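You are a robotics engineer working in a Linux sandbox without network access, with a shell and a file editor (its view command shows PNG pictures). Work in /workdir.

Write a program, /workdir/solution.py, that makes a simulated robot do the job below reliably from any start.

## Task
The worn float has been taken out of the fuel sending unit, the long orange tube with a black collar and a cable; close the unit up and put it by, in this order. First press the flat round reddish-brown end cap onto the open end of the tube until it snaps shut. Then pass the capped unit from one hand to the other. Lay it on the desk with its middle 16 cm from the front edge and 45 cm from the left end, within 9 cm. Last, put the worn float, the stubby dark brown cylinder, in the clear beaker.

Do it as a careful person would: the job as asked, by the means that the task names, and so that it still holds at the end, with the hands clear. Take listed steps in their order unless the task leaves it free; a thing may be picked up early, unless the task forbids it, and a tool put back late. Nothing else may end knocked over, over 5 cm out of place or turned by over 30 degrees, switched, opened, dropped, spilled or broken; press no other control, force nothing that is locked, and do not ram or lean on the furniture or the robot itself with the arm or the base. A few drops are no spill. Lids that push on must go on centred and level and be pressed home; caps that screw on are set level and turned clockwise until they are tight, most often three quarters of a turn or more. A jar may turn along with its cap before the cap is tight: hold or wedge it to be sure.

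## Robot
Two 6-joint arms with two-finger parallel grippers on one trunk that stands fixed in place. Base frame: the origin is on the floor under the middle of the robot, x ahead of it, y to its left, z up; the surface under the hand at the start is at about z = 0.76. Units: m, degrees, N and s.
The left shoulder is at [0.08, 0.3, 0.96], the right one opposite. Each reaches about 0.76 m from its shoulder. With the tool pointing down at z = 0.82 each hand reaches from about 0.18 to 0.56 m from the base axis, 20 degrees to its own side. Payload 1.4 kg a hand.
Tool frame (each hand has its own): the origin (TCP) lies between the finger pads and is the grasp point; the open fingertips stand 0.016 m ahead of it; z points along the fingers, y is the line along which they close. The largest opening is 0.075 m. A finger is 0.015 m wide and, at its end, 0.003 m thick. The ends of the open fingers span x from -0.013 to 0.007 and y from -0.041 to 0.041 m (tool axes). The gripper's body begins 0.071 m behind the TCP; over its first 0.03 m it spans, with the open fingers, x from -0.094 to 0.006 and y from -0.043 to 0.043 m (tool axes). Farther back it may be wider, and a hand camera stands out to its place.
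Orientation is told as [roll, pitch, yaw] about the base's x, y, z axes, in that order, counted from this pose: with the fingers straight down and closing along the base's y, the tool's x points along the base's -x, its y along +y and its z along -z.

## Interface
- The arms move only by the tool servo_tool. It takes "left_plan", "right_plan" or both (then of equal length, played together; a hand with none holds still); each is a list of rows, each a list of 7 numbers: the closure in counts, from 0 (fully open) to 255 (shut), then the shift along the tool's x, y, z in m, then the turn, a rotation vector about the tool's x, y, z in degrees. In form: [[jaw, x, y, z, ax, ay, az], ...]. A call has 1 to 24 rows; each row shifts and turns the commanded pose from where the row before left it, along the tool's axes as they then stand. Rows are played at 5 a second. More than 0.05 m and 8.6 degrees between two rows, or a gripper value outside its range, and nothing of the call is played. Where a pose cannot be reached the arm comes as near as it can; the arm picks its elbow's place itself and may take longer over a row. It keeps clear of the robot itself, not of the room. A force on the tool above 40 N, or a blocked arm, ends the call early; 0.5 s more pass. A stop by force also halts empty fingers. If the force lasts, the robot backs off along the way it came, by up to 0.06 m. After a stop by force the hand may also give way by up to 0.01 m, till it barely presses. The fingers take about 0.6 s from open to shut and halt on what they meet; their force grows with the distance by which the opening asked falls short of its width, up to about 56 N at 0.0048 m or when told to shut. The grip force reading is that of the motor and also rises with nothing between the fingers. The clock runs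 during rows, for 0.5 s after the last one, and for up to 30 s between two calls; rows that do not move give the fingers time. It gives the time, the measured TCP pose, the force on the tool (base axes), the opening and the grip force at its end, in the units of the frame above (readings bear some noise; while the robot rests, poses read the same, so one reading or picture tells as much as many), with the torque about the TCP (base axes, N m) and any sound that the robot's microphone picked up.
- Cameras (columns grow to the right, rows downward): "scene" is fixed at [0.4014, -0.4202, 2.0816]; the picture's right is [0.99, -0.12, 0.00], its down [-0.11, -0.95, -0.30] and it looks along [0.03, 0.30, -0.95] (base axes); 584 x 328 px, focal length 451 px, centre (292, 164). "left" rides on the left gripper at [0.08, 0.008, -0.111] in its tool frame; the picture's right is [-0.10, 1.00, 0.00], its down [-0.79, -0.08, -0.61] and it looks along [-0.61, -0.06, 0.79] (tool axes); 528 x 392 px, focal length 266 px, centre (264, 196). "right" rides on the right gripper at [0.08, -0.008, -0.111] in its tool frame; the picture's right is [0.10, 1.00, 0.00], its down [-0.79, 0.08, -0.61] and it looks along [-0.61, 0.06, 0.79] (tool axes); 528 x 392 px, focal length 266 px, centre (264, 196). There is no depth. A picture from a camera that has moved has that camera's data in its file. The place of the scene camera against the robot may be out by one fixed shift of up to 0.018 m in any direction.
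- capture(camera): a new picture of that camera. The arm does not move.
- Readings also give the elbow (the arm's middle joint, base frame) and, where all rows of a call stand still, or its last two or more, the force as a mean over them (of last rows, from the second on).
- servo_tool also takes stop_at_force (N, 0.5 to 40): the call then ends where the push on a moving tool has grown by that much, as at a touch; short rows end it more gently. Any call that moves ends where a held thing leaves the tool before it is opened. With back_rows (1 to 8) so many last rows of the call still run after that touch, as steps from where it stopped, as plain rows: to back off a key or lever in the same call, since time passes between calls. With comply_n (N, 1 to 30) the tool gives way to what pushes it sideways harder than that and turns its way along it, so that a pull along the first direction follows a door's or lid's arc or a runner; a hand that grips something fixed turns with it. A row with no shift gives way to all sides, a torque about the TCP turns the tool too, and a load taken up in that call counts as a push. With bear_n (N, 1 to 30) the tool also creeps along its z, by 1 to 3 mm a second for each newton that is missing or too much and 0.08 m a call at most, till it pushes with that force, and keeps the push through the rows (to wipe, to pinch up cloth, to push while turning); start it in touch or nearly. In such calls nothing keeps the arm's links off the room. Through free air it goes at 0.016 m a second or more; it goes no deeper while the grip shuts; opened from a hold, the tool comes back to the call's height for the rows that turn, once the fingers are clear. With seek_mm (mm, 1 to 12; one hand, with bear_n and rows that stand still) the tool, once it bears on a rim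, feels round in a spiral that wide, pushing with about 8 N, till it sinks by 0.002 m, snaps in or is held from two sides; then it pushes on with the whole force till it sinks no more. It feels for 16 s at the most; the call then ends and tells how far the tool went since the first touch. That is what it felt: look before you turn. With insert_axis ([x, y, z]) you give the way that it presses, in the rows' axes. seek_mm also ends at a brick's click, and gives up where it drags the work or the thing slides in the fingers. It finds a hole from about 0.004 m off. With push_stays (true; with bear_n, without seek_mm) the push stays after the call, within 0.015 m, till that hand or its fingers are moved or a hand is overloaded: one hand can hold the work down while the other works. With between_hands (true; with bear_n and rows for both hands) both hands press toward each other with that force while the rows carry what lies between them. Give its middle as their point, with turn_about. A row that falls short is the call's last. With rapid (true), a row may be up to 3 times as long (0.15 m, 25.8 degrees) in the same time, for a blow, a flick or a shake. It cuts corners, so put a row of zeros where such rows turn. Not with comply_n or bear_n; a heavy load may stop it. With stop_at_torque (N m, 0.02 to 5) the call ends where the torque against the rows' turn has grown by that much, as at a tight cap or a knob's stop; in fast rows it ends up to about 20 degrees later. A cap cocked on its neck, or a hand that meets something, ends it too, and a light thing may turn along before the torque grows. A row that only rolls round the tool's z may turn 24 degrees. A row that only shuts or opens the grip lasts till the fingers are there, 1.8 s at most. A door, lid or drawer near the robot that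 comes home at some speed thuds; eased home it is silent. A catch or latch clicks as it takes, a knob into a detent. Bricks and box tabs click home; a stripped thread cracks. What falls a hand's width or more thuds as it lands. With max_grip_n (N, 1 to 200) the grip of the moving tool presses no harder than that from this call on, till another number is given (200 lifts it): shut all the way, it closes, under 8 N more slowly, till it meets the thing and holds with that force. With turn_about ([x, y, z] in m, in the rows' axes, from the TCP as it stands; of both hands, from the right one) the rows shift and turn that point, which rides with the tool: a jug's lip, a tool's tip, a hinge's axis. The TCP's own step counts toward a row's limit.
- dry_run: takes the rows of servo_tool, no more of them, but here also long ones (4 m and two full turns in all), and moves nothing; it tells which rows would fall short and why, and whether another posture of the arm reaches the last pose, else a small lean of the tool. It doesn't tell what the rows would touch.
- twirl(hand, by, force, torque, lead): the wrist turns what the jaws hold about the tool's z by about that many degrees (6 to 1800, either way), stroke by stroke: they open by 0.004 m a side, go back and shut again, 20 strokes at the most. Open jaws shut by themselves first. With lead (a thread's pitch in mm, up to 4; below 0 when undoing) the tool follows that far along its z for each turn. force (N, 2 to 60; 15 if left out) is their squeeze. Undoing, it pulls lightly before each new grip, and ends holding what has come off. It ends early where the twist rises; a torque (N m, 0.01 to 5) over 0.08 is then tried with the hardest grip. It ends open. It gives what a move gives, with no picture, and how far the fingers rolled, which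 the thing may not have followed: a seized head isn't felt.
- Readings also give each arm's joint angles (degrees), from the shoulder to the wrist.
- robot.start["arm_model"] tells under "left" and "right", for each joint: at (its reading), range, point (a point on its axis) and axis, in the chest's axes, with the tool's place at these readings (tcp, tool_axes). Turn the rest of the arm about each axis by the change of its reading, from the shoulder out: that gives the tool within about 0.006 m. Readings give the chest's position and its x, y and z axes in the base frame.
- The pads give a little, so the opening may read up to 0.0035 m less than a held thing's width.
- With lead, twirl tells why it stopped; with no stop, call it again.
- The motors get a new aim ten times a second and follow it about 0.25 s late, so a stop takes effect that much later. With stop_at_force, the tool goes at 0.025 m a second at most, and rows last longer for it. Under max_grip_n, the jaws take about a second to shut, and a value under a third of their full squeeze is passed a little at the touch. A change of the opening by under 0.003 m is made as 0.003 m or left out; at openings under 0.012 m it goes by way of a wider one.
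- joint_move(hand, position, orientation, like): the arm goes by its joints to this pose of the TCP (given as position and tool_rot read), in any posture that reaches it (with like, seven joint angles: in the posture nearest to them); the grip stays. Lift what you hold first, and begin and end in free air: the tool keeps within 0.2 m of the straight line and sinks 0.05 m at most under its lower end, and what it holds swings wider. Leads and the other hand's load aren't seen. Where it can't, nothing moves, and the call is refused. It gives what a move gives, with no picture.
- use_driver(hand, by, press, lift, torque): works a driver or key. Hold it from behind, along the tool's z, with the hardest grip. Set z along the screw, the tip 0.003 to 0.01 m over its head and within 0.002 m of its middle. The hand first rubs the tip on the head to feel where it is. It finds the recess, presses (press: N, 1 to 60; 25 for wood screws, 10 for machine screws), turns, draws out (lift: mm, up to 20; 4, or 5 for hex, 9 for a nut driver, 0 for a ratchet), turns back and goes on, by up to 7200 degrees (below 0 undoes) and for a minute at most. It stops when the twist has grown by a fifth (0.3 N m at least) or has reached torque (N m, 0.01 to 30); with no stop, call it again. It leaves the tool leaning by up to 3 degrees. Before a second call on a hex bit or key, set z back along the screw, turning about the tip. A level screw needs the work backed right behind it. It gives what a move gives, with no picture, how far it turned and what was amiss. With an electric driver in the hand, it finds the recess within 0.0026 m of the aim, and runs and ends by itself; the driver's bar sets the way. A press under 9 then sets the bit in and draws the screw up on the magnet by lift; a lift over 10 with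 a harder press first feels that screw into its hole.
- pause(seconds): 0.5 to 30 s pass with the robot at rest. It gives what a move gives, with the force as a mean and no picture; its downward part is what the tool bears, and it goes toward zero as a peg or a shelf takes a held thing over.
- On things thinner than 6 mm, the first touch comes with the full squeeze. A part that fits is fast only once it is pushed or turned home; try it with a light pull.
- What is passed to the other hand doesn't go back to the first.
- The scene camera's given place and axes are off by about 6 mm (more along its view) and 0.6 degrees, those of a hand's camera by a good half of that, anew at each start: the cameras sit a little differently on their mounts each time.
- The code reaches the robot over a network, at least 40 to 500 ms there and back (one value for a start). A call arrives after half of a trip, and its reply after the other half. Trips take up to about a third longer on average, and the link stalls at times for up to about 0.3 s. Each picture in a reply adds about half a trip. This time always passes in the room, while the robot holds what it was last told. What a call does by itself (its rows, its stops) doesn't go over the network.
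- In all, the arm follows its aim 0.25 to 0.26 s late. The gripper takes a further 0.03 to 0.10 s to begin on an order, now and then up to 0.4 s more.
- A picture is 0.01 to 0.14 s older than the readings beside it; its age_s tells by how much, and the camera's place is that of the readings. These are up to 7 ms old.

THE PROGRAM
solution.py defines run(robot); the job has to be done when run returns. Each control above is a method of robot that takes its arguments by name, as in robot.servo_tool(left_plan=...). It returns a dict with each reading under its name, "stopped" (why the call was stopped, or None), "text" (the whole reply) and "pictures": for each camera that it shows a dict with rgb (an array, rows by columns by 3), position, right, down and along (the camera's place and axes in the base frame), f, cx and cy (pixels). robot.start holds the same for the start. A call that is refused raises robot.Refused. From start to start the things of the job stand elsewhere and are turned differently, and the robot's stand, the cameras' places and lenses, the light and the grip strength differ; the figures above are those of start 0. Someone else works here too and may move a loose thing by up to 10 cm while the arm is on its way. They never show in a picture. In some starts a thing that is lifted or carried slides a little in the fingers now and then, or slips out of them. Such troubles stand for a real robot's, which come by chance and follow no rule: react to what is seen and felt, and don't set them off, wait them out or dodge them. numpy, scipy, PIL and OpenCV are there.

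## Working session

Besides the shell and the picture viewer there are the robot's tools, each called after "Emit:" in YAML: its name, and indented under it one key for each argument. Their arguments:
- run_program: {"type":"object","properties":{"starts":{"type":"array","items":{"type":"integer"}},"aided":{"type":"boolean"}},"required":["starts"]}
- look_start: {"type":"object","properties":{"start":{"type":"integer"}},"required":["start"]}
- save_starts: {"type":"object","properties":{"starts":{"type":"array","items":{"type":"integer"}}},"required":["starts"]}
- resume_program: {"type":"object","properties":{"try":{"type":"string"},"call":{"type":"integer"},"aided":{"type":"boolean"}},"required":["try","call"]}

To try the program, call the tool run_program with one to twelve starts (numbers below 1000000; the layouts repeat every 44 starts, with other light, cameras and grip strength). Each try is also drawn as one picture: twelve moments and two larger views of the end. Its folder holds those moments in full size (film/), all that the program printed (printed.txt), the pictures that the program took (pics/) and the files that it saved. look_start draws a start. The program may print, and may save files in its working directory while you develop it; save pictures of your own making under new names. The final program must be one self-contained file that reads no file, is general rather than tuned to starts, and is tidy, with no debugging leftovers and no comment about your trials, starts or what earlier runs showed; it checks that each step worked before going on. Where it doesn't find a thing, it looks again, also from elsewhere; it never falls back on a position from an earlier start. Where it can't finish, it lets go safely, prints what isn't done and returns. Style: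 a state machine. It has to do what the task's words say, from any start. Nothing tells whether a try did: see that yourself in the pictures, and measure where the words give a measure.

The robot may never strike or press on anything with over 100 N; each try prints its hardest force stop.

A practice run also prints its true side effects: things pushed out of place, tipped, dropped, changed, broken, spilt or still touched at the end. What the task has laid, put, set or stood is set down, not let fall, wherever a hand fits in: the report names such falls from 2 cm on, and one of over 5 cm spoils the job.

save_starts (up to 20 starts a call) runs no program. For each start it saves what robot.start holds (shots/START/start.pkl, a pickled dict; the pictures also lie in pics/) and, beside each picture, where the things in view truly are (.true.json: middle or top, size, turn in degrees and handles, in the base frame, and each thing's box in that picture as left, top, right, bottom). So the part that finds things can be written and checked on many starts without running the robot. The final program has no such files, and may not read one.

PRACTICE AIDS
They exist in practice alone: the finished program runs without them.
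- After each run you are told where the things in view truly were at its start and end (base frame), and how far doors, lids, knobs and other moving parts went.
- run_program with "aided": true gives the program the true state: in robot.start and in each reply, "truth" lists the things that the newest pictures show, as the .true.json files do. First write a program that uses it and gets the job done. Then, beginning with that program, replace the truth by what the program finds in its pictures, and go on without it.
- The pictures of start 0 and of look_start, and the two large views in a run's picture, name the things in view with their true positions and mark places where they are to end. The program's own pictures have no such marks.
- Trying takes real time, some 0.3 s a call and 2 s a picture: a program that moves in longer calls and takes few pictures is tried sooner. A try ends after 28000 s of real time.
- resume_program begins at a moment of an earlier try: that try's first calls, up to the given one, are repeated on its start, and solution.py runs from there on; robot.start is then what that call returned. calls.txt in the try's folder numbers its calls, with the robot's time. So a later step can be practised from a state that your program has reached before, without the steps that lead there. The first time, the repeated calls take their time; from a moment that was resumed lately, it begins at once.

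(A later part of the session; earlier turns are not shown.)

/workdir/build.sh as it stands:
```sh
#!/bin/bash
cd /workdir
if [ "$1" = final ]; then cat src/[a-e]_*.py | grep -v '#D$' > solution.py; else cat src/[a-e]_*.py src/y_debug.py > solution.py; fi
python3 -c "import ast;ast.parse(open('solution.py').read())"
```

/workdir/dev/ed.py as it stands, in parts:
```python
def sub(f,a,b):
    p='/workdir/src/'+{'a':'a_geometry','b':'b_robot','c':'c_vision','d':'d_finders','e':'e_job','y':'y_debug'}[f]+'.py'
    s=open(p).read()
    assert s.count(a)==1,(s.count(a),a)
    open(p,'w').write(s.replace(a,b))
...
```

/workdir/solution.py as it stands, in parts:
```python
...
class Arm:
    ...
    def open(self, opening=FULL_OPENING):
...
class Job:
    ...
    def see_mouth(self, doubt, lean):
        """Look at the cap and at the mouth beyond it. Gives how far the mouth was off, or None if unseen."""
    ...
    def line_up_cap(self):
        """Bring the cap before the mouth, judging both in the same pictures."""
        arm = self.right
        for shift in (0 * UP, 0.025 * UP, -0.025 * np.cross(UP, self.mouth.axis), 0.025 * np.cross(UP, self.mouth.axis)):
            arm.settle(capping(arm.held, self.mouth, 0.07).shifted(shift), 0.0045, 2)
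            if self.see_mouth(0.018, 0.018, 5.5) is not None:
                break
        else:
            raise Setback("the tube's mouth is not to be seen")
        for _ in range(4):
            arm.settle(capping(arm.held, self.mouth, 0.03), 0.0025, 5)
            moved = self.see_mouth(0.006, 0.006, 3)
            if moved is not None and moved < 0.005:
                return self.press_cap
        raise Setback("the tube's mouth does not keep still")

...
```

```bash
cd /workdir && cat src/a_geometry.py src/b_robot.py
```

```text
"""Cap the fuel sending unit, pass it to the other hand, lay it by, and put the worn float in the beaker."""

import collections
import contextlib
import itertools

import cv2
import numpy as np
from scipy import ndimage
from scipy.spatial.transform import Rotation

DESK_Z = 0.76
UP = np.array([0.0, 0.0, 1.0])
FINGERS_DOWN = np.diag([-1.0, 1.0, -1.0])
FULL_OPENING = 0.075
FINGERTIP_Z = 0.0143

GOAL_FROM_FRONT, GOAL_FROM_LEFT, GOAL_RADIUS = 0.16, 0.45, 0.09

UNIT_LENGTH = 0.383
TUBE_LENGTH = 0.274
TUBE_RADIUS = 0.0223
BORE_RADIUS = 0.0185
COLLAR_RADIUS = 0.0345
UNIT_WEIGHT = 3.2
# Along the tube, counted from the collar: the unit's centre of mass and its middle.
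BALANCE, MIDDLE = 0.059, TUBE_LENGTH - UNIT_LENGTH / 2


# ---------------------------------------------------------------- geometry

def unit(vector):
    vector = np.asarray(vector, float)
    return vector / (np.linalg.norm(vector, axis=-1, keepdims=True) + 1e-12)


def turn(vector):
    """Rotation matrix of a rotation vector."""
    return cv2.Rodrigues(np.asarray(vector, float))[0]


def turn_of(matrix):
    return Rotation.from_matrix(matrix).as_rotvec()


def turn_between(a, b):
    normal = np.cross(a, b)
    return turn(unit(normal) * np.arctan2(np.linalg.norm(normal), a @ b))


def heading(azimuth, elevation=0.0):
    a, e = np.radians([azimuth, elevation])
    return np.array([np.cos(a) * np.cos(e), np.sin(a) * np.cos(e), np.sin(e)])


def azimuth_of(vector):
    return np.degrees(np.arctan2(vector[1], vector[0]))


def across(vector, axis):
    """The part of a vector that is square to an axis."""
    return vector - axis * (vector @ axis)


def basis(axis):
    """Two directions square to an axis, and the axis, as rows."""
    first = unit(np.cross(axis, np.eye(3)[np.argmin(np.abs(axis))]))
    return np.array([first, np.cross(axis, first), axis])


def circle(middle, radius, axis=UP, count=16):
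    angles = np.linspace(0, 2 * np.pi, count, endpoint=False)
    return np.asarray(middle)[..., None, :] + radius * np.c_[np.cos(angles), np.sin(angles)] @ basis(axis)[:2]


def tool_axes(forward, lean, roll=0.0):
    """Fingers down across the line `forward`, their tips leaning along it, the hand rolled to its left."""
    down = unit(across(-UP, forward))
    square = np.column_stack([-forward, np.cross(forward, down), down])
    return turn(-forward * np.radians(roll)) @ square @ turn([0, -np.radians(lean), 0])


class Pose:
    def __init__(self, position, axes):
        self.position, self.axes = np.array(position, float), axes

    @classmethod
    def placing(cls, local, point, axes):
        """The pose with these axes that brings a point of the tool to a point of the room."""
        return cls(point - axes @ local, axes)

    def to_room(self, local):
        return self.position + np.asarray(local) @ self.axes.T

    def to_tool(self, points):
        return (points - self.position) @ self.axes

    def shifted(self, shift):
        return Pose(self.position + shift, self.axes)

    def toward(self, other, share):
        return Pose(self.position + share * (other.position - self.position),
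                    self.axes @ turn(share * turn_of(self.axes.T @ other.axes)))

    def step_to(self, other):
        """Shift (m) and turn (degrees) to another pose, in this pose's axes."""
        return self.to_tool(other.position), np.degrees(turn_of(self.axes.T @ other.axes))

    def steps_to(self, other, pace):
        shift, angle = self.step_to(other)
        return int(np.ceil(max(np.linalg.norm(shift) / 0.035, np.linalg.norm(angle) / 7, 1e-3) / pace))

    def backed_off(self, gap):
        return self.shifted(-gap * self.axes[:, 2])


def finger_points(opening, side):
    """Corners of one finger's cross-sections from its tip to its root, in tool axes."""
    return np.array([(x, side * (opening / 2 + y), FINGERTIP_Z - rise)
                     for rise in np.linspace(0, 0.08, 9)
                     for x in np.linspace(0.006, -0.006 - 0.9 * rise - max(rise - 0.06, 0), 5)
                     for y in (0, 0.003 + 0.27 * rise)])


def hand_points(opening):
    """Points on the fingers, rail, motor and camera of a hand, in tool axes."""
    rail = itertools.product(np.linspace(-0.094, 0.006, 6), np.linspace(-0.043, 0.043, 5), [-0.066])
    motor = itertools.product((-0.074, -0.044, -0.014), (-0.03, 0, 0.03), (-0.1, -0.14, -0.18))
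    camera = itertools.product((0.03, 0.066, 0.1), (-0.02, 0.02), (-0.098, -0.13))
    return np.vstack([finger_points(opening, 1), finger_points(opening, -1), *rail, *motor, *camera])


# ---------------------------------------------------------------- the robot

class Chain:
    """Kinematics of one arm's six moving joints."""

    USED = [0, 1, 3, 4, 5, 6]

    def __init__(self, start, side):
        model = start["arm_model"][side]
        chest = Pose(start["chest position"], np.array(start["chest axes"]).T)
        self.rest = np.radians(model["at"])[self.USED]
        self.low, self.high = np.radians(model["range"])[self.USED].T
        self.pivots = chest.to_room(np.array(model["point"])[self.USED])
        self.hinges = unit(np.array(model["axis"])[self.USED] @ chest.axes.T)
        self.tool = Pose(chest.to_room(model["tcp"]), turn(turn_of(chest.axes @ np.array(model["tool_axes"]).T)))

    def forward(self, joints):
        """The tool's pose and the Jacobian."""
        axes, shift, pivots, hinges = np.eye(3), np.zeros(3), [], []
        for pivot, hinge, angle in zip(self.pivots, self.hinges, joints - self.rest):
            pivots.append(axes @ pivot + shift)
            hinges.append(axes @ hinge)
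            axes = axes @ turn(hinge * angle)
            shift = pivots[-1] - axes @ pivot
        pose = Pose(axes @ self.tool.position + shift, axes @ self.tool.axes)
        return pose, np.vstack([np.cross(hinges, pose.position - pivots).T, np.transpose(hinges)])

    def solve(self, goal, joints, turn_weight=0.2, margin=0.0):
        """The joint angles that come nearest to a pose, and what they miss it by."""
        weights = np.repeat([1, turn_weight], 3)
        for _ in range(40):
            pose, jacobian = self.forward(joints)
            miss = weights * np.r_[goal.position - pose.position, turn_of(goal.axes @ pose.axes.T)]
            if np.linalg.norm(miss) < 1e-5:
                break
            jacobian = jacobian * weights[:, None]
            pull = jacobian.T @ miss
            jacobian[:, np.where(pull > 0, joints >= self.high - margin, joints <= self.low + margin)] = 0
            step = np.linalg.solve(jacobian.T @ jacobian + 1e-5 * np.eye(6), jacobian.T @ miss)
            if np.abs(step).max() < 1e-5:
                break
            joints = np.clip(joints + step * min(1, 0.4 / np.abs(step).max()), self.low + margin, self.high - margin)
        return joints, np.linalg.norm(miss)


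class Arm:
    """One arm. Its joints are springs with friction, so it keeps three poses apart: `aim`, where the tool is meant
    to be; `sent`, the command, which lies beyond that by what a load or a push bends; and `pose`, where it is."""

    STIFFNESS = np.array([80.0, 80.0, 80.0, 10.0, 10.0, 10.0])
    FRICTION = np.radians([0.15, 0.55, 0.35, 0.25, 0.3, 0.3])
    MARGIN = np.radians([5, 5, 28, 4, 30, 4])
    EASY = np.radians([0, 30, 90, 30, 90, 0])

    def __init__(self, rig, side):
        self.rig, self.side = rig, side
        self.chain = Chain(rig.reading, side)
        self.shoulder = self.chain.pivots[0] * [1, 1, 0]
        self.sign = np.sign(self.shoulder[1])
        self.aim = self.sent = self.pose
        self.jaw = 0
        self.mount_error = np.zeros(3)
        self.load, self.held = None, Sighting(np.zeros(3), UP)
        self.push, self.weight = np.zeros(3), 0.0

    @property
    def pose(self):
        angles = self.rig.reading[self.side + "_tool_rot"]
        axes = Rotation.from_euler("xyz", angles, degrees=True).as_matrix() @ FINGERS_DOWN
        return Pose(self.rig.reading[self.side + "_position"], axes)

    @property
    def opening(self):
        return self.rig.reading[self.side + "_grip_width"]

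    def joints_at(self, pose):
        return self.chain.solve(pose, np.radians(self.rig.reading[self.side + "_joint angles"])[Chain.USED])[0]

    def reaches(self, *poses):
        return all(self.chain.solve(pose, self.EASY, margin=self.MARGIN)[1] < 1e-3 for pose in poses)

    def outward(self, point):
        return azimuth_of(point - self.shoulder)

    def command_for(self, joints):
        pose, jacobian = self.chain.forward(joints)
        wrench = np.r_[self.push + self.weight * UP, np.cross(pose.axes @ self.held.at(BALANCE), self.weight * UP)]
        bent = joints + jacobian.T @ wrench / self.STIFFNESS
        return self.chain.forward(np.clip(bent, self.chain.low + 0.03, self.chain.high - 0.03))[0]

    def rows_to(self, goal, pace=1.0):
        """Rows along the straight way to a pose, bent where needed to stay within reach."""
        start, count, rows = self.aim, self.aim.steps_to(goal, pace), []
        for share in np.arange(1, count + 1) / count:
            joints = self.chain.solve(start.toward(goal, share), self.EASY, 0.1, 0.7 * self.MARGIN)[0]
            self.aim, stage = self.chain.forward(joints)[0], self.command_for(joints)
            for left in range(self.sent.steps_to(stage, 1.2 * pace), 0, -1):
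                before, self.sent = self.sent, self.sent.toward(stage, 1 / left)
                rows.append([self.jaw, *np.concatenate(before.step_to(self.sent)).tolist()])
        return rows

    def move(self, *goals, pace=1.0, rest=0):
        self.rig.move({self: goals}, pace, rest)

    def swing_to(self, goal):
        """Move by the joints. This also sets the robot's commanded pose anew, which a move cut short leaves unknown."""
        joints = self.chain.solve(goal, self.EASY)[0]
        command = self.command_for(joints)
        angles = Rotation.from_matrix(command.axes @ FINGERS_DOWN).as_euler("xyz", degrees=True)
        reply = self.rig.call("joint_move", hand=self.side, position=command.position.tolist(),
                              orientation=angles.tolist(), like=np.insert(np.degrees(joints), 2, 0).tolist())
        self.aim, self.sent = (self.pose, self.pose) if reply["stopped"] else (goal, command)

    def settle(self, goal, tolerance=0.002, tries=4, pace=1.0):
        """Go to a pose and make up for friction and sag, joint by joint."""
        wanted = self.joints_at(goal)
        sag = np.zeros(6)
        for attempt in range(tries):
            miss = wanted - self.joints_at(self.pose)
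            if attempt:
                sag += np.clip(0.5 * miss, -0.02, 0.02)
            lead = self.FRICTION * np.clip(miss / np.radians(0.15), -1, 1)
            self.move(self.chain.forward(wanted + sag + lead)[0], pace=pace)
            if np.linalg.norm(self.pose.position - goal.position) < tolerance:
                break

    def trim(self, position, axis, tolerance=0.0008, tries=5):
        """Bring the tool onto the line through a position, with the wrist alone: its joints move the finest."""
        wrist = [3, 4]
        for _ in range(tries):
            miss = across(position - self.pose.position, axis)
            if np.linalg.norm(miss) < tolerance:
                break
            joints, aimed = self.joints_at(self.pose), self.joints_at(self.aim)
            levers = (np.eye(3) - np.outer(axis, axis)) @ self.chain.forward(joints)[1][:3, wrist]
            step = np.linalg.lstsq(levers, miss, rcond=None)[0]
            slack = np.sign(step) * np.clip((joints - aimed)[wrist] * np.sign(step), 0, self.FRICTION[wrist])
            aimed[wrist] += np.clip(step, -0.03, 0.03) + slack
            self.move(self.chain.forward(aimed)[0])

    def open(self, opening=FULL_OPENING):
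        self.jaw = int(round(255 * (1 - min(opening / FULL_OPENING, 1))))
        self.load, self.weight = None, 0.0
        for _ in range(4):
            self.rig.play({self: []}, 1)
            if self.opening > min(opening, FULL_OPENING) - 0.003:
                return
        raise Setback(f"the {self.side} hand does not open")

    def grip(self, thing, seen, *squeezes):
        """Close the fingers on a thing, with each of these forces in turn."""
        self.jaw = 255
        for squeeze in squeezes:
            self.rig.play({self: []}, 1, max_grip_n=squeeze)
        self.load, self.held = thing, seen.in_tool(self.pose)
        self.check_load()

    def holds(self, thing):
        return self.load is thing is not None and -0.007 < self.opening - 2 * thing.radius < 0.004

    def check_load(self):
        if not self.holds(self.load):
            raise Setback(f"the {self.load.name} is not in the {self.side} hand")

    def calibrate(self):
        shift, support = measure_mount(self.rig.look(self.side), self.pose, self.opening)
        note('mount', shift * 1e3, support)  #D
        if support > 0.5:
            self.mount_error = shift

    def look(self):
        view = self.rig.look(self.side)
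        view.origin -= self.pose.axes @ self.mount_error
        view.hide_hand(self.pose, self.opening)
        return view

    def masked(self, view):
        """The view with what the hand's load hides marked as unseen."""
        if self.load:
            view.hide(self.load.shape.corners(self.held.in_room(self.pose)))
        return view


class Rig:
    """Both arms, the newest readings and what the microphone has heard."""

    def __init__(self, robot):
        self.robot = robot
        self.reading = dict(robot.start)
        self.heard = ""
        self.left, self.right = Arm(self, "left"), Arm(self, "right")

    def call(self, control, **arguments):
        try:
            reply = getattr(self.robot, control)(**arguments)
        except self.robot.Refused as refusal:
            note('REFUSED', control, refusal)  #D
            return {"stopped": f"refused: {refusal}", "text": ""}
        self.reading.update(reply)
        self.heard += "".join(line for line in reply["text"].splitlines() if line.startswith("heard"))
        return reply

    def play(self, plans, rest=0, **options):
        """Play rows for one arm or both. Tells whether all of them were played."""
        length = max(map(len, plans.values())) + rest
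        plans = {arm: rows + [[arm.jaw, 0, 0, 0, 0, 0, 0]] * (length - len(rows)) for arm, rows in plans.items()}
        for first in range(0, length, 24):
            part = {arm.side + "_plan": rows[first:first + 24] for arm, rows in plans.items()}
            reply = self.call("servo_tool", **part, **options)
            if reply["stopped"] or "out of reach" in reply["text"]:
                for arm in plans:
                    arm.push, arm.weight = np.zeros(3), arm.weight * arm.holds(UNIT)
                    arm.swing_to(arm.pose)
                if reply["stopped"]:
                    raise Setback(f"a move was stopped ({reply['stopped']})")
                return False
        return True

    def bear(self, loads, count):
        """Change, over so many rows, the push that each of these arms gives and the weight that it carries."""
        plans = {arm: [] for arm in loads}
        for (arm, (push, weight)), left in itertools.product(loads.items(), range(count, 0, -1)):
            arm.push, arm.weight = arm.push + (push - arm.push) / left, arm.weight + (weight - arm.weight) / left
            plans[arm] += arm.rows_to(arm.aim)
        self.play(plans, 1)

    def ease(self, weights):
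        """Let these arms stay where they are, pushing on nothing and carrying these weights."""
        for arm in weights:
            arm.aim = arm.pose
        self.bear({arm: (0, weight) for arm, weight in weights.items()}, 6)

    def move(self, ways, pace=1.0, rest=0):
        """Move one arm or both through their lists of poses."""
        for _ in range(3):
            if self.play({arm: [row for goal in goals for row in arm.rows_to(goal, pace)]
                          for arm, goals in ways.items()}, rest):
                return
        raise Setback("a pose was out of reach")

    def look(self, camera="scene"):
        return View(self.call("capture", camera=camera)["pictures"][camera])


class Setback(Exception):
    """A step did not work."""

    def __init__(self, reason, next_state=None):
        super().__init__(reason)
        self.reason, self.next_state = reason, next_state


class OutOfReach(Setback):
    """No pose of the arm suits a step."""
```

```bash
cd /workdir && cat src/c_vision.py src/d_finders.py
```

```text
# ---------------------------------------------------------------- pictures

RANDOM = np.random.default_rng(0)


class Sighting(collections.namedtuple("Sighting", "face axis support", defaults=[1.0])):
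    """A round thing: the middle of an end face, the axis into its body, and how well a picture bears that out."""

    def in_tool(self, pose):
        return Sighting(pose.to_tool(self.face), self.axis @ pose.axes, self.support)

    def in_room(self, pose):
        return Sighting(pose.to_room(self.face), pose.axes @ self.axis, self.support)

    def at(self, depth):
        return self.face + np.multiply.outer(depth, self.axis)


def sample(image, pixels):
    """Bilinear samples of an image at pixels of any array shape."""
    flat = pixels.reshape(-1, 2).astype(np.float32) - 0.5
    count = len(flat)
    flat = np.concatenate([flat, np.zeros((-count % 1024, 2), np.float32)]).reshape(-1, 1024, 2)
    values = cv2.remap(image, flat, None, cv2.INTER_LINEAR, borderMode=cv2.BORDER_REPLICATE)
    return values.reshape((-1,) + image.shape[2:])[:count].reshape(pixels.shape[:-1] + image.shape[2:])


class View:
    """A picture with its camera. `clear` is 1 where nothing known stands in the way."""

    def __init__(self, picture):
        self.rgb = np.asarray(picture["rgb"], np.float32)
        self.origin = np.array(picture["position"], float)
        self.axes = np.column_stack([picture["right"], picture["down"], picture["along"]])
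        self.focal = float(picture["f"])
        self.centre = np.array([picture["cx"], picture["cy"]], float)
        self.clear = np.zeros(self.rgb.shape[:2], np.float32)
        self.clear[3:-3, 3:-3] = 1
        red, green, blue = np.log(cv2.GaussianBlur(self.rgb, (0, 0), 0.7) + 8).transpose(2, 0, 1)
        self.tone = np.dstack([(red + green + blue) / 3, red - green, green - blue])
        woody = (np.abs(self.tone[..., 1:] - [0.47, 0.55]) < [0.17, 0.25]).all(-1)
        self.wood = np.median(self.tone[woody], 0) if woody.any() else np.array([4.3, 0.47, 0.55])
        self.tensors = {}

    def project(self, points):
        local = (points - self.origin) @ self.axes
        return self.centre + self.focal * local[..., :2] / np.maximum(local[..., 2:], 1e-3)

    def tone_at(self, points):
        """Log brightness, redness and yellowness where points of the room show, over those of the desk's wood."""
        return sample(self.tone, self.project(points)) - self.wood

    def sees(self, points):
        return sample(self.clear, self.project(points)) > 0.99

    def hide(self, points, margin=2):
        """Mark what lies behind the convex body with these corners as not seen."""
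        hull = cv2.convexHull(np.clip(self.project(points), -2000, 2000).astype(np.int32))
        cv2.fillConvexPoly(self.clear, hull, 0)
        cv2.polylines(self.clear, [hull], True, 0, 2 * margin)
        self.tensors = {}

    def hide_hand(self, pose, opening):
        for side in (1, -1):
            self.hide(pose.to_room(finger_points(opening, side)), 1)
        self.hide(pose.to_room(list(itertools.product((-0.094, 0.006), (-0.06, 0.06), (-0.06, -0.1)))))

    def curve(self, points, tangents):
        """Pixels and their normals for points on a curve in the room."""
        pixels = self.project(points)
        along = unit(self.project(points + 1e-4 * tangents) - pixels)
        return pixels, along[..., ::-1] * [1, -1]

    def edge_score(self, curves, blur=1.0):
        """How well curves lie on edges of their own direction, from 0 to 1."""
        if blur not in self.tensors:
            smooth = cv2.GaussianBlur(self.tone * np.float32([1, 2, 1.5]), (0, 0), blur)
            gx, gy = (cv2.Sobel(smooth, -1, *order, scale=np.hypot(blur, 1) / 8) for order in ((1, 0), (0, 1)))
            self.tensors[blur] = np.dstack([(gx * gx).sum(2), (gx * gy).sum(2), (gy * gy).sum(2), self.clear])
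        pixels, normals = self.curve(*curves)
        xx, xy, yy, clear = np.moveaxis(sample(self.tensors[blur], pixels), -1, 0)
        nx, ny = normals[..., 0], normals[..., 1]
        square = np.maximum(xx * nx * nx + 2 * xy * nx * ny + yy * ny * ny, 0)
        edge = np.maximum(np.sqrt(square) - np.sqrt(np.maximum(xx + yy - square, 0)), 0)
        return (clear * edge / (edge + 0.06) + 0.15 * (1 - clear)).mean(-1)

    def line_score(self, curves, blur=1.0):
        """How well curves lie on thin dark lines, from 0 to 1."""
        pixels, normals = self.curve(*curves)
        before, on, after = (sample(self.tone, pixels + way * normals)[..., 0] for way in (-2.5 * blur, 0, 2.5 * blur))
        dip = np.maximum(np.minimum(before, after) - on, 0) * sample(self.clear, pixels)
        return (dip / (dip + 0.06)).mean(-1)


def search(score, spread, count):
    """The parameters, within about `spread` of zero, that maximise score(parameters, blur)."""
    spread = np.asarray(spread, float)

    def merit(trials, blur):
        flat = trials.reshape(-1, len(spread))
        values = np.concatenate([score(flat[i:i + 300] * spread, blur) for i in range(0, len(flat), 300)])
        return values.reshape(trials.shape[:-1]) - 0.003 * (trials ** 2).sum(-1)

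    seeds = RANDOM.normal(size=(count, len(spread)))
    seeds[0] = 0
    values = merit(seeds, 1.5)
    for stage, share in enumerate((1, 0.7, 0.5, 0.35, 0.25, 0.15, 0.1, 0.06, 0.03, 0.03)):
        keep = int(share * count / 120) + 1
        moves = RANDOM.normal(size=(keep, (count // 10 + 40) // keep, len(spread)))
        moves *= 0.3 * 0.85 ** stage * np.exp(RANDOM.uniform(-1.8, 0.8, moves.shape))
        moves[:, 0] = 0
        trials = seeds[np.argsort(-values)[:keep], None] + moves
        values = merit(trials, 1.5 if stage < 3 else 1.0)
        seeds, values = trials[np.arange(keep), values.argmax(1)], values.max(1)
    return seeds[values.argmax()] * spread


def refine(view, curves_of, guess, spread):
    """Pull a model onto the nearest edges. Gives its parameters and the share of its outline that lies on one."""
    params, spread = np.array(guess, float), np.asarray(spread, float)
    offsets = np.arange(-4, 4.01, 0.25)
    nudges = np.diag(spread * 1e-3)
    for reach in (2.0, 1.5, 1.2, 1.0):
        pixels, normals = view.curve(*curves_of(params))
        sideways = normals[:, None, None, ::-1] * [1, -1] * np.array([-1.0, 0, 1])[:, None]
        profile = sample(view.rgb, pixels[:, None, None] + offsets[:, None, None] * normals[:, None, None] + sideways)
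        slope = ndimage.gaussian_filter1d(profile.mean(2), 2.6, axis=1, order=1, mode="nearest") * 4
        slope = np.linalg.norm(slope - 0.5 * slope.mean(-1, keepdims=True), axis=-1)
        before, here, after = slope[:, :-2], slope[:, 1:-1], slope[:, 2:]
        merit = here * (here >= before) * (here > after) * np.exp(-0.5 * (offsets[1:-1] / reach) ** 2)
        pick = (np.arange(len(pixels)), merit.argmax(1))
        gap = offsets[1:-1][pick[1]] + 0.125 * np.clip(
            (after - before)[pick] / np.maximum((2 * here - before - after)[pick], 1e-6), -1, 1)
        clear = sample(view.clear, pixels) > 0.99
        trust = clear * (merit[pick] > 0) * here[pick] ** 2 / (here[pick] ** 2 + 3.0 ** 2)
        jacobian = ((view.project(curves_of(params + nudges)[0]) - pixels) * normals).sum(-1).T * 1e3
        step = np.zeros(len(params))
        for _ in range(5):
            miss = gap - jacobian @ step
            weight = trust / (1 + (miss / (0.6 * reach)) ** 2) ** 2
            step = np.linalg.solve(jacobian.T * weight @ jacobian + 0.5 * np.eye(len(params)),
                                   jacobian.T @ (weight * gap) - 0.5 * params / spread)
        params += step * spread
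    return params, ((np.abs(miss) < 0.8) & (trust > 0.25)).sum() / max(clear.sum(), 0.3 * len(clear))


class Cylinder:
    """Outline of a cylinder. Each of its `rings` is (radius, depth, number of points, share that shows)."""

    def __init__(self, radius, length, rings, side_points, flare=0.0, far_end=True):
        self.radius, self.length, self.flare = radius, length, flare
        self.rings, self.side_points, self.far_end = rings, side_points, far_end

    def outline(self, eye, face, axis):
        """Points and tangents of the edges that show from `eye`."""
        face, axis = face[..., None, :], axis[..., None, :]
        depth = ((eye - face) * axis).sum(-1, keepdims=True)
        offset = eye - face - axis * depth
        distance = np.linalg.norm(offset, axis=-1, keepdims=True) + 1e-9
        near = offset / distance
        side = np.cross(axis, near)
        limb = np.arccos(np.clip((self.radius + self.flare * depth) / distance, -0.999, 0.999))
        parts = []

        def arc(middle, radius, angles):
            cos, sin = np.cos(angles), np.sin(angles)
            parts.append((middle + radius * (cos * near + sin * side), cos * side - sin * near))

        for radius, sunk, count, share in self.rings:
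            arc(face + sunk * axis, radius, share * np.linspace(-np.pi, np.pi, count, endpoint=False)[:, None])
        steps = (np.arange(self.side_points)[:, None] + 0.5) / self.side_points * self.length
        for sign in (1, -1):
            outward = np.cos(limb) * near + sign * np.sin(limb) * side
            line = face + self.radius * outward + steps * (axis + self.flare * outward)
            parts.append((line, np.broadcast_to(axis + self.flare * outward, line.shape)))
        if self.far_end:
            arc(face + self.length * axis, self.radius + self.flare * self.length,
                limb * np.linspace(-0.97, 0.97, 30)[:, None])
        return tuple(np.concatenate(part, -2) for part in zip(*parts))

    def fit(self, view, guess, shift, depth, lean, tries=3, pivot=0.0):
        """Find it within about `shift` across the view and `depth` along it of a guess, and leaning from that by
        about `lean` degrees round the point that lies `pivot` behind its face."""
        face, axis, _ = guess
        ways = basis(unit(guess.at(pivot) - view.origin))
        spread = np.r_[shift, shift, depth, np.radians([lean, lean])]

        def placed(params):
            leaning = unit(axis + params[..., 3:] @ basis(axis)[:2])
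            return guess.at(pivot) + params[..., :3] @ ways - pivot * leaning, leaning

        def curves_of(params):
            return self.outline(view.origin, *placed(params))

        def score(params, blur):
            return view.edge_score(curves_of(params), blur) + self.colour_score(view, *placed(params))

        best = Sighting(face, axis, 0.0)
        for _ in range(tries):
            params, support = refine(view, curves_of, search(score, spread, 6000), spread)
            best = max(best, Sighting(*placed(params), support), key=lambda found: found.support)
            if best.support > 0.8:
                break
        return best

    def colour_score(self, view, face, axis):
        return 0

    def corners(self, sighting):
        return np.vstack([circle(sighting.at(depth), self.radius + self.flare * depth, sighting.axis)
                          for depth in (0, self.length)])


def measure_mount(view, pose, opening):
    """By how much a hand's camera is off its given place, told from where it sees the fingertips."""
    edges = (((0.006, 0.0028, -0.001), (0.006, 0.0078, -0.026), 16), ((0.006, 0.0008, 0), (0.006, 0.0016, 0), 3),
             ((0.005, 0, 0), (-0.006, 0, 0), 6), ((-0.006, 0, 0), (-0.03, 0, -0.027), 14))
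    points, tangents = [], []
    for side, (first, last, count) in itertools.product((1, -1), edges):
        line = pose.to_room((np.linspace(first, last, count) + [0, opening / 2, FINGERTIP_Z]) * [1, side, 1])
        points += list(line)
        tangents += [unit(line[-1] - line[0])] * count

    def curves_of(shift):
        return np.array(points) + shift[..., None, :] @ pose.axes.T, np.array(tangents)

    spread = [0.003] * 3
    shift = search(lambda trials, blur: view.edge_score(curves_of(trials), blur), spread, 2000)
    return refine(view, curves_of, shift, spread)


# ---------------------------------------------------------------- finding things

def likeness(tone, tint, spread):
    return np.exp(-0.5 * (((tone - tint) / spread) ** 2).sum(-1))


class Plan:
    """A view redrawn from straight above, as if all that it shows lay at one height."""

    def __init__(self, view, middle, height, extent, cell=0.002):
        steps = np.arange(-extent, extent, cell)
        grid = np.meshgrid(middle[0] + steps, middle[1] + steps, [height], indexing="ij")
        self.points, self.cell = np.concatenate(grid, -1), cell
        self.tone = view.tone_at(self.points)
        self.seen = view.sees(self.points)

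    def woodiness(self):
        """1 on the desk, also where the light glares on it, and 0 beside it."""
        return np.clip(np.maximum((self.tone[..., 1] + 0.26) / 0.12, (self.tone[..., 0] - 0.5) / 0.2), 0, 1)

    def blobs(self, likeness, radius):
        def mean_within(reach):
            cells = int(reach / self.cell)
            disc = cv2.getStructuringElement(cv2.MORPH_ELLIPSE, (2 * cells + 1,) * 2)
            return cv2.filter2D(likeness, -1, disc / disc.sum())
        return mean_within(0.85 * radius) - 1.2 * mean_within(2.6 * radius)

    def rings(self, radius):
        brightness = np.where(self.seen, self.tone[..., 0], np.nan).astype(np.float32)
        brightness = cv2.GaussianBlur(brightness, (0, 0), 0.7)
        total = 0
        for way in circle(np.zeros(3), 1, count=28)[:, :2]:
            inner, on, outer = (np.roll(brightness, np.round(way * (radius / self.cell + step)).astype(int), (0, 1))
                                for step in (-3, 0, 3))
            dip = np.fmax(np.minimum(inner, outer) - on, 0)
            total += dip / (dip + 0.03) / 28
        return total

    def peaks(self, score, least, count):
        """The best places, as (score, point)."""
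        tops = (score == ndimage.maximum_filter(score, int(0.04 / self.cell))) & (score > least)
        return sorted(zip(score[tops], self.points[tops]), key=lambda peak: -peak[0])[:count]


class Tube(Cylinder):
    """The unit's tube, placed by where it leaves the black collar."""

    def colour_score(self, view, face, axis):
        def blackness(points):
            return np.clip((-view.tone_at(points)[..., 1] - 0.1) / 0.2, 0, 1)

        side = unit(np.cross(axis, view.origin - face))
        near = np.cross(side, axis)
        ways = np.array([np.cos(angle) * near + np.sin(angle) * side for angle in (-0.7, 0, 0.7)])
        collar, tube = face - 0.004 * axis + 0.03 * ways, face + 0.014 * axis + TUBE_RADIUS * ways
        return 0.15 * (blackness(collar) - blackness(tube)).mean(0)


class Mouth(Cylinder):
    """The tube's open end: a reddish rim round a darker hole."""

    def colour_score(self, view, face, axis):
        spokes = unit(np.cross(axis[:, None], circle(np.zeros(3), 1, axis[0], 10)))
        hole, rim, _ = tones = [view.tone_at(face[:, None] + radius * spokes) for radius in (0.0165, 0.0204, 0.026)]
        red = [np.clip((tone[..., 1] + 0.38) / 0.15, 0, 1) for tone in tones]
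        return 0.1 * (2 * np.clip((rim - hole)[..., 0] / 0.25, -1, 1) + red[0] + red[1] - red[2]).mean(-1)

    def centred_on_hole(self, view, found):
        """Highlights shift the outer edges, so the distance is taken from the edge of the hole alone."""
        spokes = circle(np.zeros(3), BORE_RADIUS, found.axis, 96)
        offset, support = refine(view, lambda shift: (found.face + shift[..., None, :] + spokes,
                                                    np.cross(found.axis, spokes)), np.zeros(3), [0.008] * 3)
        return found._replace(face=found.face + offset) if support > 0.85 and np.linalg.norm(offset) < 0.008 else found

    def tracked(self, view, guess):
        """Where it is when it can only have strayed a little, and only sideways."""
        ways = basis(guess.axis)[:2]

        def placed(params):
            return guess.face + params[..., :2] @ ways, unit(guess.axis + params[..., 2:] @ ways)

        params, support = refine(view, lambda trial: self.outline(view.origin, *placed(trial)), np.zeros(4),
                                 [0.003, 0.003, 0.02, 0.02])
        return Sighting(*placed(params), support)


class Thing:
    """A thing of the job. `guesses` tells roughly where a view shows it; `confirm` fits its outline to a guess.
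    `level` is the height of its face when it rests on the desk."""

    def find(self, view, expected):
        """Its sighting in a close view, or None. Away from where it is expected it has to show more clearly."""
        def merit(found):
            astray = np.linalg.norm(found.face - expected.face) > 0.035
            return (found.support - 0.13 * astray) * (abs(found.face[2] - self.level) < 0.035)

        best = self.confirm(view, expected)
        if merit(best) < self.least_support + 0.2:
            guesses = self.guesses(view, expected.face, 0.17)
            best = max([best] + [self.confirm(view, guess) for guess in guesses], key=merit)
        return best if merit(best) > self.least_support else None

    def posts(self, seen):
        """Upright cylinders that stand for it as an obstacle: the middles of their tops, and their radius."""
        return [seen.face], self.radius


class Solid(Thing):
    """A short cylinder of one tint."""

    least_support = 0.62

    def __init__(self, name, shape, tint):
        self.name, self.shape, self.tint = name, shape, np.array(tint)
        self.level, self.radius = DESK_Z + shape.length, shape.radius + shape.flare * shape.length

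    def guesses(self, view, middle, extent):
        half = self.shape.length / 2
        plan = Plan(view, middle, DESK_Z + half, extent)
        blobs = plan.blobs(likeness(plan.tone, self.tint, (0.45, 0.09, 0.13)) * plan.seen, self.shape.radius)
        return [Sighting(point + half * UP, -UP, score) for score, point in plan.peaks(blobs, 0.2, 4)]

    def confirm(self, view, guess):
        distance = np.linalg.norm(guess.face - view.origin)
        found = self.shape.fit(view, Sighting(guess.face, -UP), 0.003 + self.shape.length / 6, 0.07 * distance, 4, 2)
        tint = np.median(view.tone_at(circle(found.face, 0.65 * self.shape.radius)), 0)
        off_colour = (np.abs(tint - self.tint)[1:] > (0.13, 0.2)).any()
        return found._replace(support=(found.support - 0.18 * off_colour) * (found.axis[2] < -0.98))


class Beaker(Thing):
    """The clear beaker, told by the thin dark line of its rim and by its greyish foot."""

    name, level, radius, least_support = "beaker", DESK_Z + 0.094, 0.0342, 0.52
    tint, foot_radius, foot_depth = (-0.03, -0.155, -0.26), 0.029, 0.087

    def guesses(self, view, middle, extent):
        rim, foot = (Plan(view, middle, self.level - depth, extent) for depth in (0, self.foot_depth))
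        rings = np.max([rim.rings(self.radius * scale) for scale in (0.88, 0.94, 1, 1.06, 1.12)], 0)
        grey = foot.blobs(likeness(foot.tone, self.tint, (0.25, 0.06, 0.1)) * foot.seen, self.foot_radius)
        peaks = rim.peaks(rings + 0.7 * ndimage.maximum_filter(grey, 7), 0.35, 4)
        return [Sighting(point, -UP, score) for score, point in peaks]

    def confirm(self, view, guess):
        ways, ring = basis(unit(guess.face - view.origin)), circle(np.zeros(3), 1, count=64)

        def placed(params):
            return guess.face + params[..., :3] @ ways, unit(params[..., 3:] @ np.eye(3)[:2] - UP)

        def rim_and_foot(params, blur):
            face, axis = (part[..., None, :] for part in placed(params))
            spokes = unit(np.cross(axis, ring))
            foot = view.tone_at(face + self.foot_depth * axis + 0.85 * self.foot_radius * spokes[..., ::4, :])
            return (view.line_score((face + self.radius * spokes, np.cross(axis, spokes)), blur),
                    0.3 * likeness(foot, self.tint, (0.3, 0.08, 0.13)).mean(-1))

        spread = [0.005, 0.005, 0.06 * np.linalg.norm(guess.face - view.origin), 0.06, 0.06]
        params = search(lambda trials, blur: sum(rim_and_foot(trials, blur)), spread, 6000)
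        rim, foot = rim_and_foot(params, 1.0)
        rim /= max(view.sees(circle(placed(params)[0], self.radius)).mean() + 0.1, 0.65)
        return Sighting(*placed(params), (rim + foot) * (rim > 0.31 and foot > 0.17))


class Unit(Thing):
    """The sending unit. Its face is where the tube leaves the collar, and its axis runs from there to the mouth."""

    name, level, radius, least_support = "unit", DESK_Z + COLLAR_RADIUS, TUBE_RADIUS, 0.65
    shape = Tube(TUBE_RADIUS, TUBE_LENGTH, [(TUBE_RADIUS, 0, 30, 0.42), (COLLAR_RADIUS, 0.005, 48, 0.7)], 60)

    def guesses(self, view, middle, extent):
        plan = Plan(view, middle, DESK_Z + 0.04, extent + 0.05, 0.003)
        black = likeness(plan.tone, (-0.7, -0.42, -0.45), (0.6, 0.14, 0.22)) * plan.seen
        axes = np.array([heading(azimuth, -3) for azimuth in np.arange(0, 360, 1.5)])
        starts = 0.033 * axes + np.linspace(-0.009, 0.009, 7)[:, None, None] * np.cross(UP, axes)
        trials = []
        for darkness, collar in plan.peaks(plan.blobs(black, 0.033), 0.15, 8):
            body = view.tone_at(collar + axes[:, None] * np.linspace(0.05, 0.28, 12)[:, None])
            score = view.edge_score(self.shape.outline(view.origin, collar + starts, axes), 1.5)
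            score = score * (body[..., 1] > -0.25).mean(-1) + 0.2 * darkness
            offset, way = np.unravel_index(score.argmax(), score.shape)
            trials.append(Sighting(collar + starts[offset, way], axes[way], score.max()))
        if not trials:
            return []
        best = max(trials, key=lambda trial: trial.support)
        if np.linalg.norm(best.face - view.origin) > 0.7:
            found = self.shape.fit(view, best, 0.006, 0.001, 1.0, 1)
        else:
            found = self.shape.fit(view, Sighting(best.at(0.02), best.axis), 0.014, 0.025, 4)
        return [found] if found.support > 0.35 else []

    def confirm(self, view, guess):
        doubt = 0.035 * np.linalg.norm(guess.face - view.origin)
        return self.shape.fit(view, guess, doubt, doubt, 4)

    def posts(self, seen):
        return seen.at(np.arange(-0.09, TUBE_LENGTH, 0.03)) + 0.03 * UP, 0.03


CAP = Solid("cap", Cylinder(0.0202, 0.0098, [(0.0202, 0, 48, 1), (0.0039, -0.0008, 12, 1)], 3, flare=0.21),
            (0.05, -0.04, -0.3))
FLOAT = Solid("float", Cylinder(0.016, 0.03, [(0.016, 0, 48, 1)], 12), (-0.15, -0.24, -0.34))
BEAKER, UNIT = Beaker(), Unit()
MOUTH = Mouth(TUBE_RADIUS, 0.10, [(TUBE_RADIUS, 0, 20, 1), (BORE_RADIUS, 0, 72, 1)], 26, far_end=False)


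def find_edge(plan, azimuths, within=True):
    """The strongest straight edge of the desk whose inward side faces one of these ways: (inward, offset) or None."""
    wood = cv2.GaussianBlur(plan.woodiness(), (0, 0), 1.5)
    slope = np.stack(np.gradient(wood), -1)
    used = ndimage.binary_erosion(plan.seen, iterations=4) & (np.linalg.norm(slope, axis=-1) > 0.02) & within
    slope, points = slope[used], plan.points[used]
    best, longest = None, 0.15
    for inward in map(heading, azimuths):
        votes = np.maximum(slope @ inward[:2] - 2 * np.abs(slope @ [inward[1], -inward[0]]), 0)
        counts, offsets = np.histogram(points @ inward, np.arange(-1.5, 1.5, plan.cell), weights=votes)
        lengths = np.convolve(counts, [0.5, 0.9, 1, 1.1, 1, 0.9, 0.5], "same") * plan.cell
        if lengths.max() > longest:
            best, longest = (inward, offsets[lengths.argmax()] + plan.cell / 2), lengths.max()
    return best
```

```bash
cd /workdir && cat src/y_debug.py src/x_window.py dev/ed.py dev/sum.py dev/show.py dev/lib.py; ls runs | tail -30
```

```text
import pickle
np.set_printoptions(precision=4,suppress=True,linewidth=200)
LOG=[]; NOTES=[]; TAG=['']; RIG=[]
def fmt(x):
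    if isinstance(x,Sighting): return f'<{(x.face*1e3).round(1)} {x.axis.round(3)} {x.support:.2f}>'
    return str(x.round(3) if isinstance(x,np.ndarray) and np.abs(x).max()<1.3 else x.round(1) if isinstance(x,np.ndarray) else round(x,4) if isinstance(x,float) else x)
def note(*a): NOTES.append(' '.join((f'[{len(LOG)-1}] '+' '.join(map(fmt,a))).split()))
def truth(o):
    t=o.get('truth') or []; t=t['things'] if isinstance(t,dict) else t
    return {x['name']:x for x in t}
class Spy:
    def __init__(s,r): s.r=r; s.start=r.start; s.Refused=r.Refused; LOG.append(('start',{},r.start,''))
    def __getattr__(s,n):
        def f(**k):
            o=getattr(s.r,n)(**k); LOG.append((n,k,o,TAG[0]))
            x=[l for l in o['text'].splitlines() if not l.startswith(('left_','right_','chest','clock','left joints','right joints','taken','stops so far'))]
            if x: note('TEXT',x)
            return o
        return f
_run=run
def run(robot):
    try: _run(Spy(robot))
    finally: pickle.dump(LOG,open('log.pkl','wb')); pickle.dump(FITS,open('fits.pkl','wb')); open('notes.txt','w').write('\n'.join(NOTES)+'\n')
FITS=[]
_fit=Cylinder.fit
def _spy_fit(self,view,guess,*a,**k):
    f=_fit(self,view,guess,*a,**k)
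    name='CAP' if self is CAP.shape else 'FLOAT' if self is FLOAT.shape else 'MOUTH' if self is MOUTH else 'TUBE'
    FITS.append((len(LOG)-1,name,view.project(self.outline(view.origin,f.face,f.axis)[0]),tuple(f),tuple(guess),a,view.clear.astype(bool)))
    return f
Cylinder.fit=_spy_fit

def mouth_note(self,found):
    arm=self.right; cap = arm.held.in_room(arm.pose); F = np.array([unit(np.cross(arm.pose.axes[:, 1], cap.axis)), arm.pose.axes[:, 1], cap.axis])
    note('mouth', found, 'moved', (F @ (found.face - self.mouth.face) * 1e3).round(1), 'off', (F @ (found.face - cap.at(CAP.shape.length)) * 1e3).round(1), np.degrees(F @ found.axis)[:2].round(1))

SIGN=1
def _run(robot):
    job = Job(robot); state=job.survey
    def lifts():
        for l in (7,5.5,4.5,3.5,2.5,1.5,0.5,-0.5,-1.5,-2.5,-3.5,-4.5):
            note('LIFT',l*SIGN); yield l*SIGN/1e3
    job.lifts=lifts()
    while state and 'cap' in job.to_do:
        TAG[0] = state.__name__
        try: state=state()
        except Setback as s: note('SETBACK',s.reason); state=s.next_state
def sub(f,a,b):
    p='/workdir/src/'+{'a':'a_geometry','b':'b_robot','c':'c_vision','d':'d_finders','e':'e_job','y':'y_debug'}[f]+'.py'
    s=open(p).read()
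    assert s.count(a)==1,(s.count(a),a)
    open(p,'w').write(s.replace(a,b))
def span(f,a,z,b):
    p='/workdir/src/'+{'a':'a_geometry','b':'b_robot','c':'c_vision','d':'d_finders','e':'e_job','y':'y_debug'}[f]+'.py'
    s=open(p).read()
    assert s.count(a)==1,(s.count(a),a)
    i=s.index(a); j=s.index(z,i) if z else len(s)
    open(p,'w').write(s[:i]+b+s[j:])
import sys,glob,re
for d in sorted(glob.glob(f'/workdir/runs/{sys.argv[1]}_*'),key=lambda d:int(d.split('start')[1])):
    N=open(d+'/notes.txt').read().splitlines(); out=[]
    for i,l in enumerate(N):
        if 'SETBACK' in l or 'REFUSED' in l or ('TEXT' in l and 'heard: snap' not in l): out.append(l[:150])
        if 'push' in l and 'snap' in l: out.append('snap@'+l.split()[2])
        if ' close ' in l:
            m=re.search(r'(\d\.\d\d)> \[(.*)\]',l)
            if not m: out.append(l)
            else:
                v=[float(x) for x in m[2].split()]
                if sum(x*x for x in v)**.5>30 or float(m[1])<(0.6 if 'beaker' in l else 0.72): out.append(' '.join(l.split()[:3])+f' {m[1]} {[round(x) for x in v]}')
        if ' mouth ' in l and float(re.search(r'(\d\.\d\d)> ',l)[1])<0.75: out.append(l.split()[0]+'mouth'+re.search(r'(\d\.\d\d)> ',l)[1])
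        if ' laid ' in l: out.append(l.split(' ',1)[1])
    print(d.split('/')[-1],'; '.join(out)[:600])
import sys,pickle,glob,cv2,numpy as np,os
# show.py cols x0 y0 x1 y1 k run:call,call ...
cols,x0,y0,x1,y1=map(int,sys.argv[1:6]); k=float(sys.argv[6]); T=[]
for spec in sys.argv[7:]:
    run,calls=spec.split(':'); d=glob.glob(f'/workdir/runs/{run}')[0]; L=pickle.load(open(d+'/log.pkl','rb'))
    F=pickle.load(open(d+'/fits.pkl','rb')) if os.path.exists(d+'/fits.pkl') else []
    for c in map(int,calls.split(',')):
        while L[c][0]!='capture': c-=1
        rgb=L[c][2]['pictures'][L[c][1]['camera']]['rgb'][y0:y1,x0:x1,::-1]/255
        im=cv2.resize((np.clip(rgb/np.percentile(rgb,97),0,1)**0.65*235).astype(np.uint8),None,fx=k,fy=k,interpolation=cv2.INTER_CUBIC if k>1 else cv2.INTER_AREA)
        for f in F:
            if f[0]==c:
                for p in (f[2][::2]-[x0,y0])*k:
                    if np.abs(p).max()<1e4: cv2.circle(im,(int(p[0]),int(p[1])),1,{'CAP':(0,255,0),'FLOAT':(0,255,255),'MOUTH':(255,255,0),'TUBE':(255,255,0)}[f[1]],-1)
        cv2.putText(im,f'{run}:{c}',(2,12),0,0.4,(0,255,0)); T.append(im)
h=max(t.shape[0] for t in T);w=max(t.shape[1] for t in T);W=np.zeros((h*((len(T)+cols-1)//cols),w*cols,3),np.uint8)
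for i,t in enumerate(T): W[i//cols*h:i//cols*h+t.shape[0],i%cols*w:i%cols*w+t.shape[1]]=t
cv2.imwrite('/workdir/v/m.png',W)
import os
for _f in ('a_geometry','b_robot','c_vision','d_finders'):
    if os.path.exists(f'/workdir/src/{_f}.py'): exec(compile(open(f'/workdir/src/{_f}.py').read(),_f,'exec'))
exec(open('/workdir/dev/common.py').read())
np.set_printoptions(precision=3,suppress=True,linewidth=200)
def truth(o):
    t=o.get('truth') or []; t=t['things'] if isinstance(t,dict) else t
    return {x['name']:x for x in t}
def pose_of(o,side):
    return Pose(o[side+'_position'],Rotation.from_euler('xyz',o[side+'_tool_rot'],degrees=True).as_matrix()@FINGERS_DOWN)
def shot(s):
    o=pickle.load(open(f'/workdir/shots/{s}/start.pkl','rb')); T={}
    for f in glob.glob(f'/workdir/shots/{s}/pics/*.true.json')+glob.glob(f'/workdir/shots/{s}/*.true.json'): T.update(truth({'truth':json.load(open(f))}))
    return o,T
def views(path):
    L=pickle.load(open(glob.glob(f'/workdir/runs/{path}/log.pkl')[0],'rb')); last={}; T={}
    for i,(n,k,o,t) in enumerate(L):
        last.update(o); T.update(truth(o))
        if n=='capture':
            c=k['camera']; v=View(o['pictures'][c]); v.tag=t; v.cam=c; v.T=dict(T); v.call=i; v.reading=dict(last); v.picture=o['pictures'][c]
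            if c!='scene': v.pose=pose_of(last,c); v.opening=last[c+'_grip_width']; v.hide_hand(v.pose,v.opening)
            yield v
def mounts(path):
    o=pickle.load(open(glob.glob(f'/workdir/runs/{path}/log.pkl')[0],'rb'))[0][2]
    return {c:measure_mount(View(o['pictures'][c]),pose_of(o,c),o[c+'_grip_width'])[0] for c in('left','right')}
def cviews(path):
    m=mounts(path)
    for v in views(path):
        if v.cam!='scene': v.origin-=v.pose.axes@m[v.cam]
        yield v
def fits(path,name):
    F=pickle.load(open(glob.glob(f'/workdir/runs/{path}/fits.pkl')[0],'rb')); V={v.call:v for v in cviews(path)}
    for f in F:
        if f[1]==name and f[0] in V:
            v=V[f[0]]; v.clear=f[6].astype(np.float32); v.tensors={}
            yield v,Sighting(*f[3]),Sighting(*f[4]),f[5]
024_start6
024_start7
024_start8
025_start21
026_start21
026_start4
026_start7
027_start10
027_start11
027_start12
027_start13
027_start14
027_start15
027_start16
027_start17
027_start18
027_start20
027_start21
027_start9
028_start11
028_start14
028_start17
028_start21
028_start7
028_start9
029_start11
029_start14
029_start17
029_start7
029_start9
```

```bash
cd /workdir && python3 - <<'E'
exec(open('dev/ed.py').read())
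sub('e','self.see_mouth(0.018, 0.018, 5.5)','self.see_mouth(0.018, 5.5)')
sub('e','self.see_mouth(0.006, 0.006, 3)','self.see_mouth(0.006, 3)')
E
./build.sh && cat src/x_window.py >> solution.py; python3 -m pyflakes solution.py 2>&1 | head
```

```text
python3.13: No module named pyflakes
```

Emit:
run_program:
  starts: [9]

```text
start 9: the program ran to its end; ended at 78 s after 66 calls; force stops 0; side effects: sender is still touched; picture: runs/030_start9/film.png
truly, at the start (base frame, m): fuel sending unit middle [0.413, 0.247, 0.794], turned -152.0 degrees; desk front top [0.461, -0.258, 0.76], turned -83.0 degrees; old sender float middle [0.425, -0.183, 0.775], turned -126.0 degrees; lab beaker middle [0.556, -0.154, 0.807], turned -113.0 degrees; sender connector middle [0.321, 0.196, 0.767], turned 74.0 degrees; sender cable middle [0.484, 0.172, 0.782]; connector latch middle [0.305, 0.184, 0.767], turned to -0.0 degrees (shut 0.0, open 14.0); sender end cap middle [0.431, -0.01, 0.765], turned -83.0 degrees; fuse holder cap middle [0.698, -0.201, 0.821], turned -83.0 degrees; tester switch middle [0.693, -0.16, 0.814], turned to -10.0 degrees (shut -10.0, open 10.0); test probe middle [0.592, 0.022, 0.768], turned 115.0 degrees; one amp fuse middle [0.724, -0.266, 0.767], turned -88.0 degrees; five amp fuse middle [0.727, -0.29, 0.767], turned -78.0 degrees; fuse dish middle [0.727, -0.291, 0.77], turned -83.0 degrees; one amp fuse middle [0.73, -0.277, 0.767], turned -83.0 degrees; smoked five amp fuse middle [0.73, -0.313, 0.767], turned -83.0 degrees
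truly, at the end (base frame, m): fuel sending unit middle [0.459, 0.212, 0.879], turned 65.0 degrees; desk front top [0.461, -0.258, 0.76], turned -83.0 degrees; old sender float middle [0.425, -0.183, 0.775], turned -126.0 degrees; lab beaker middle [0.556, -0.154, 0.807], turned -113.0 degrees; sender cable middle [0.55, 0.22, 0.79]; sender end cap middle [0.384, 0.063, 0.984], turned -44.0 degrees; sender connector middle [0.463, 0.071, 0.769], turned 143.0 degrees; test probe middle [0.592, 0.022, 0.768], turned 115.0 degrees; test probe middle [0.619, 0.017, 0.768], turned 111.0 degrees; black lead plug middle [0.683, 0.073, 0.797], turned -63.0 degrees; red lead plug middle [0.705, 0.044, 0.797], turned -63.0 degrees; multimeter dial middle [0.735, 0.083, 0.801], turned to 0.0 degrees (shut 0.0, open 135.0); test lead middle [0.737, 0.097, 0.764]; multimeter middle [0.749, 0.09, 0.78], turned -63.0 degrees; test lead middle [0.757, 0.097, 0.766]; tester switch middle [0.693, -0.16, 0.814], turned to -10.0 degrees (shut -10.0, open 10.0)
truly, parts that move: connector latch turns from 0 (shut) to 14 (open) degrees: -0 at the start, -0 to -0 on the way, -0 at the end; tester switch turns from -10 (shut) to 10 (open) degrees: -10 at the start, -10 to -10 on the way, -10 at the end; multimeter dial turns from 0 (shut) to 135 (open) degrees: 0 at the start, 0 to 0 on the way, 0 at the end
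```

```bash
cd /workdir && grep -E 'LIFT|mouth|trimmed|SETBACK|snap|capped' runs/030_start9/notes.txt | cut -c1-200
```

```text
[41] mouth <[408.8 68.6 961.6] [ 0.39 0.726 -0.566] 0.96> moved [ 7.4 -28.3 15.1] off [ 7. -28.1 86. ] [2.3 0.8]
[44] mouth <[406. 69.2 962.9] [ 0.387 0.724 -0.571] 0.97> moved [-0.7 2.8 -1.4] off [-0.3 3.3 28.1] [ 0.5 -0.4]
[44] LIFT 7
[48] trimmed 0.014 [ 0.5 0.5 -1.3]
[49] mouth <[404.9 70.3 963.6] [ 0.388 0.726 -0.568] 0.94> moved [-0.8 1.4 -0. ] off [ 4.2 1.5 16.6] [-0.4 -0.4]
[53] trimmed 0.004 [-0.28 0.25 -0.562]
[60] TEXT ['heard: snap']
[60] push 18 [464.4 222.1 858. ] [390. 51.5 972.7] heard: snap
[65] capped <[400.5 58.6 972.6] [ 0.378 0.724 -0.577] 0.80> <[397.1 52.7 971.6] [ 0.408 0.75 -0.521] 0.63> <[398.1 61.8 976.1] [ 0.378 0.727 -0.573] 0.86>
```

```bash
cd /workdir && sed -i 's/for l in (7,5.5,4.5,3.5,2.5,1.5,0.5,-0.5,-1.5,-2.5,-3.5,-4.5)/for l in (11,9,7,5.5,4,2.5,1,-0.5,-2,-3.5,-5)/' src/x_window.py && ./build.sh && cat src/x_window.py >> solution.py
```

```text
(no output)
```

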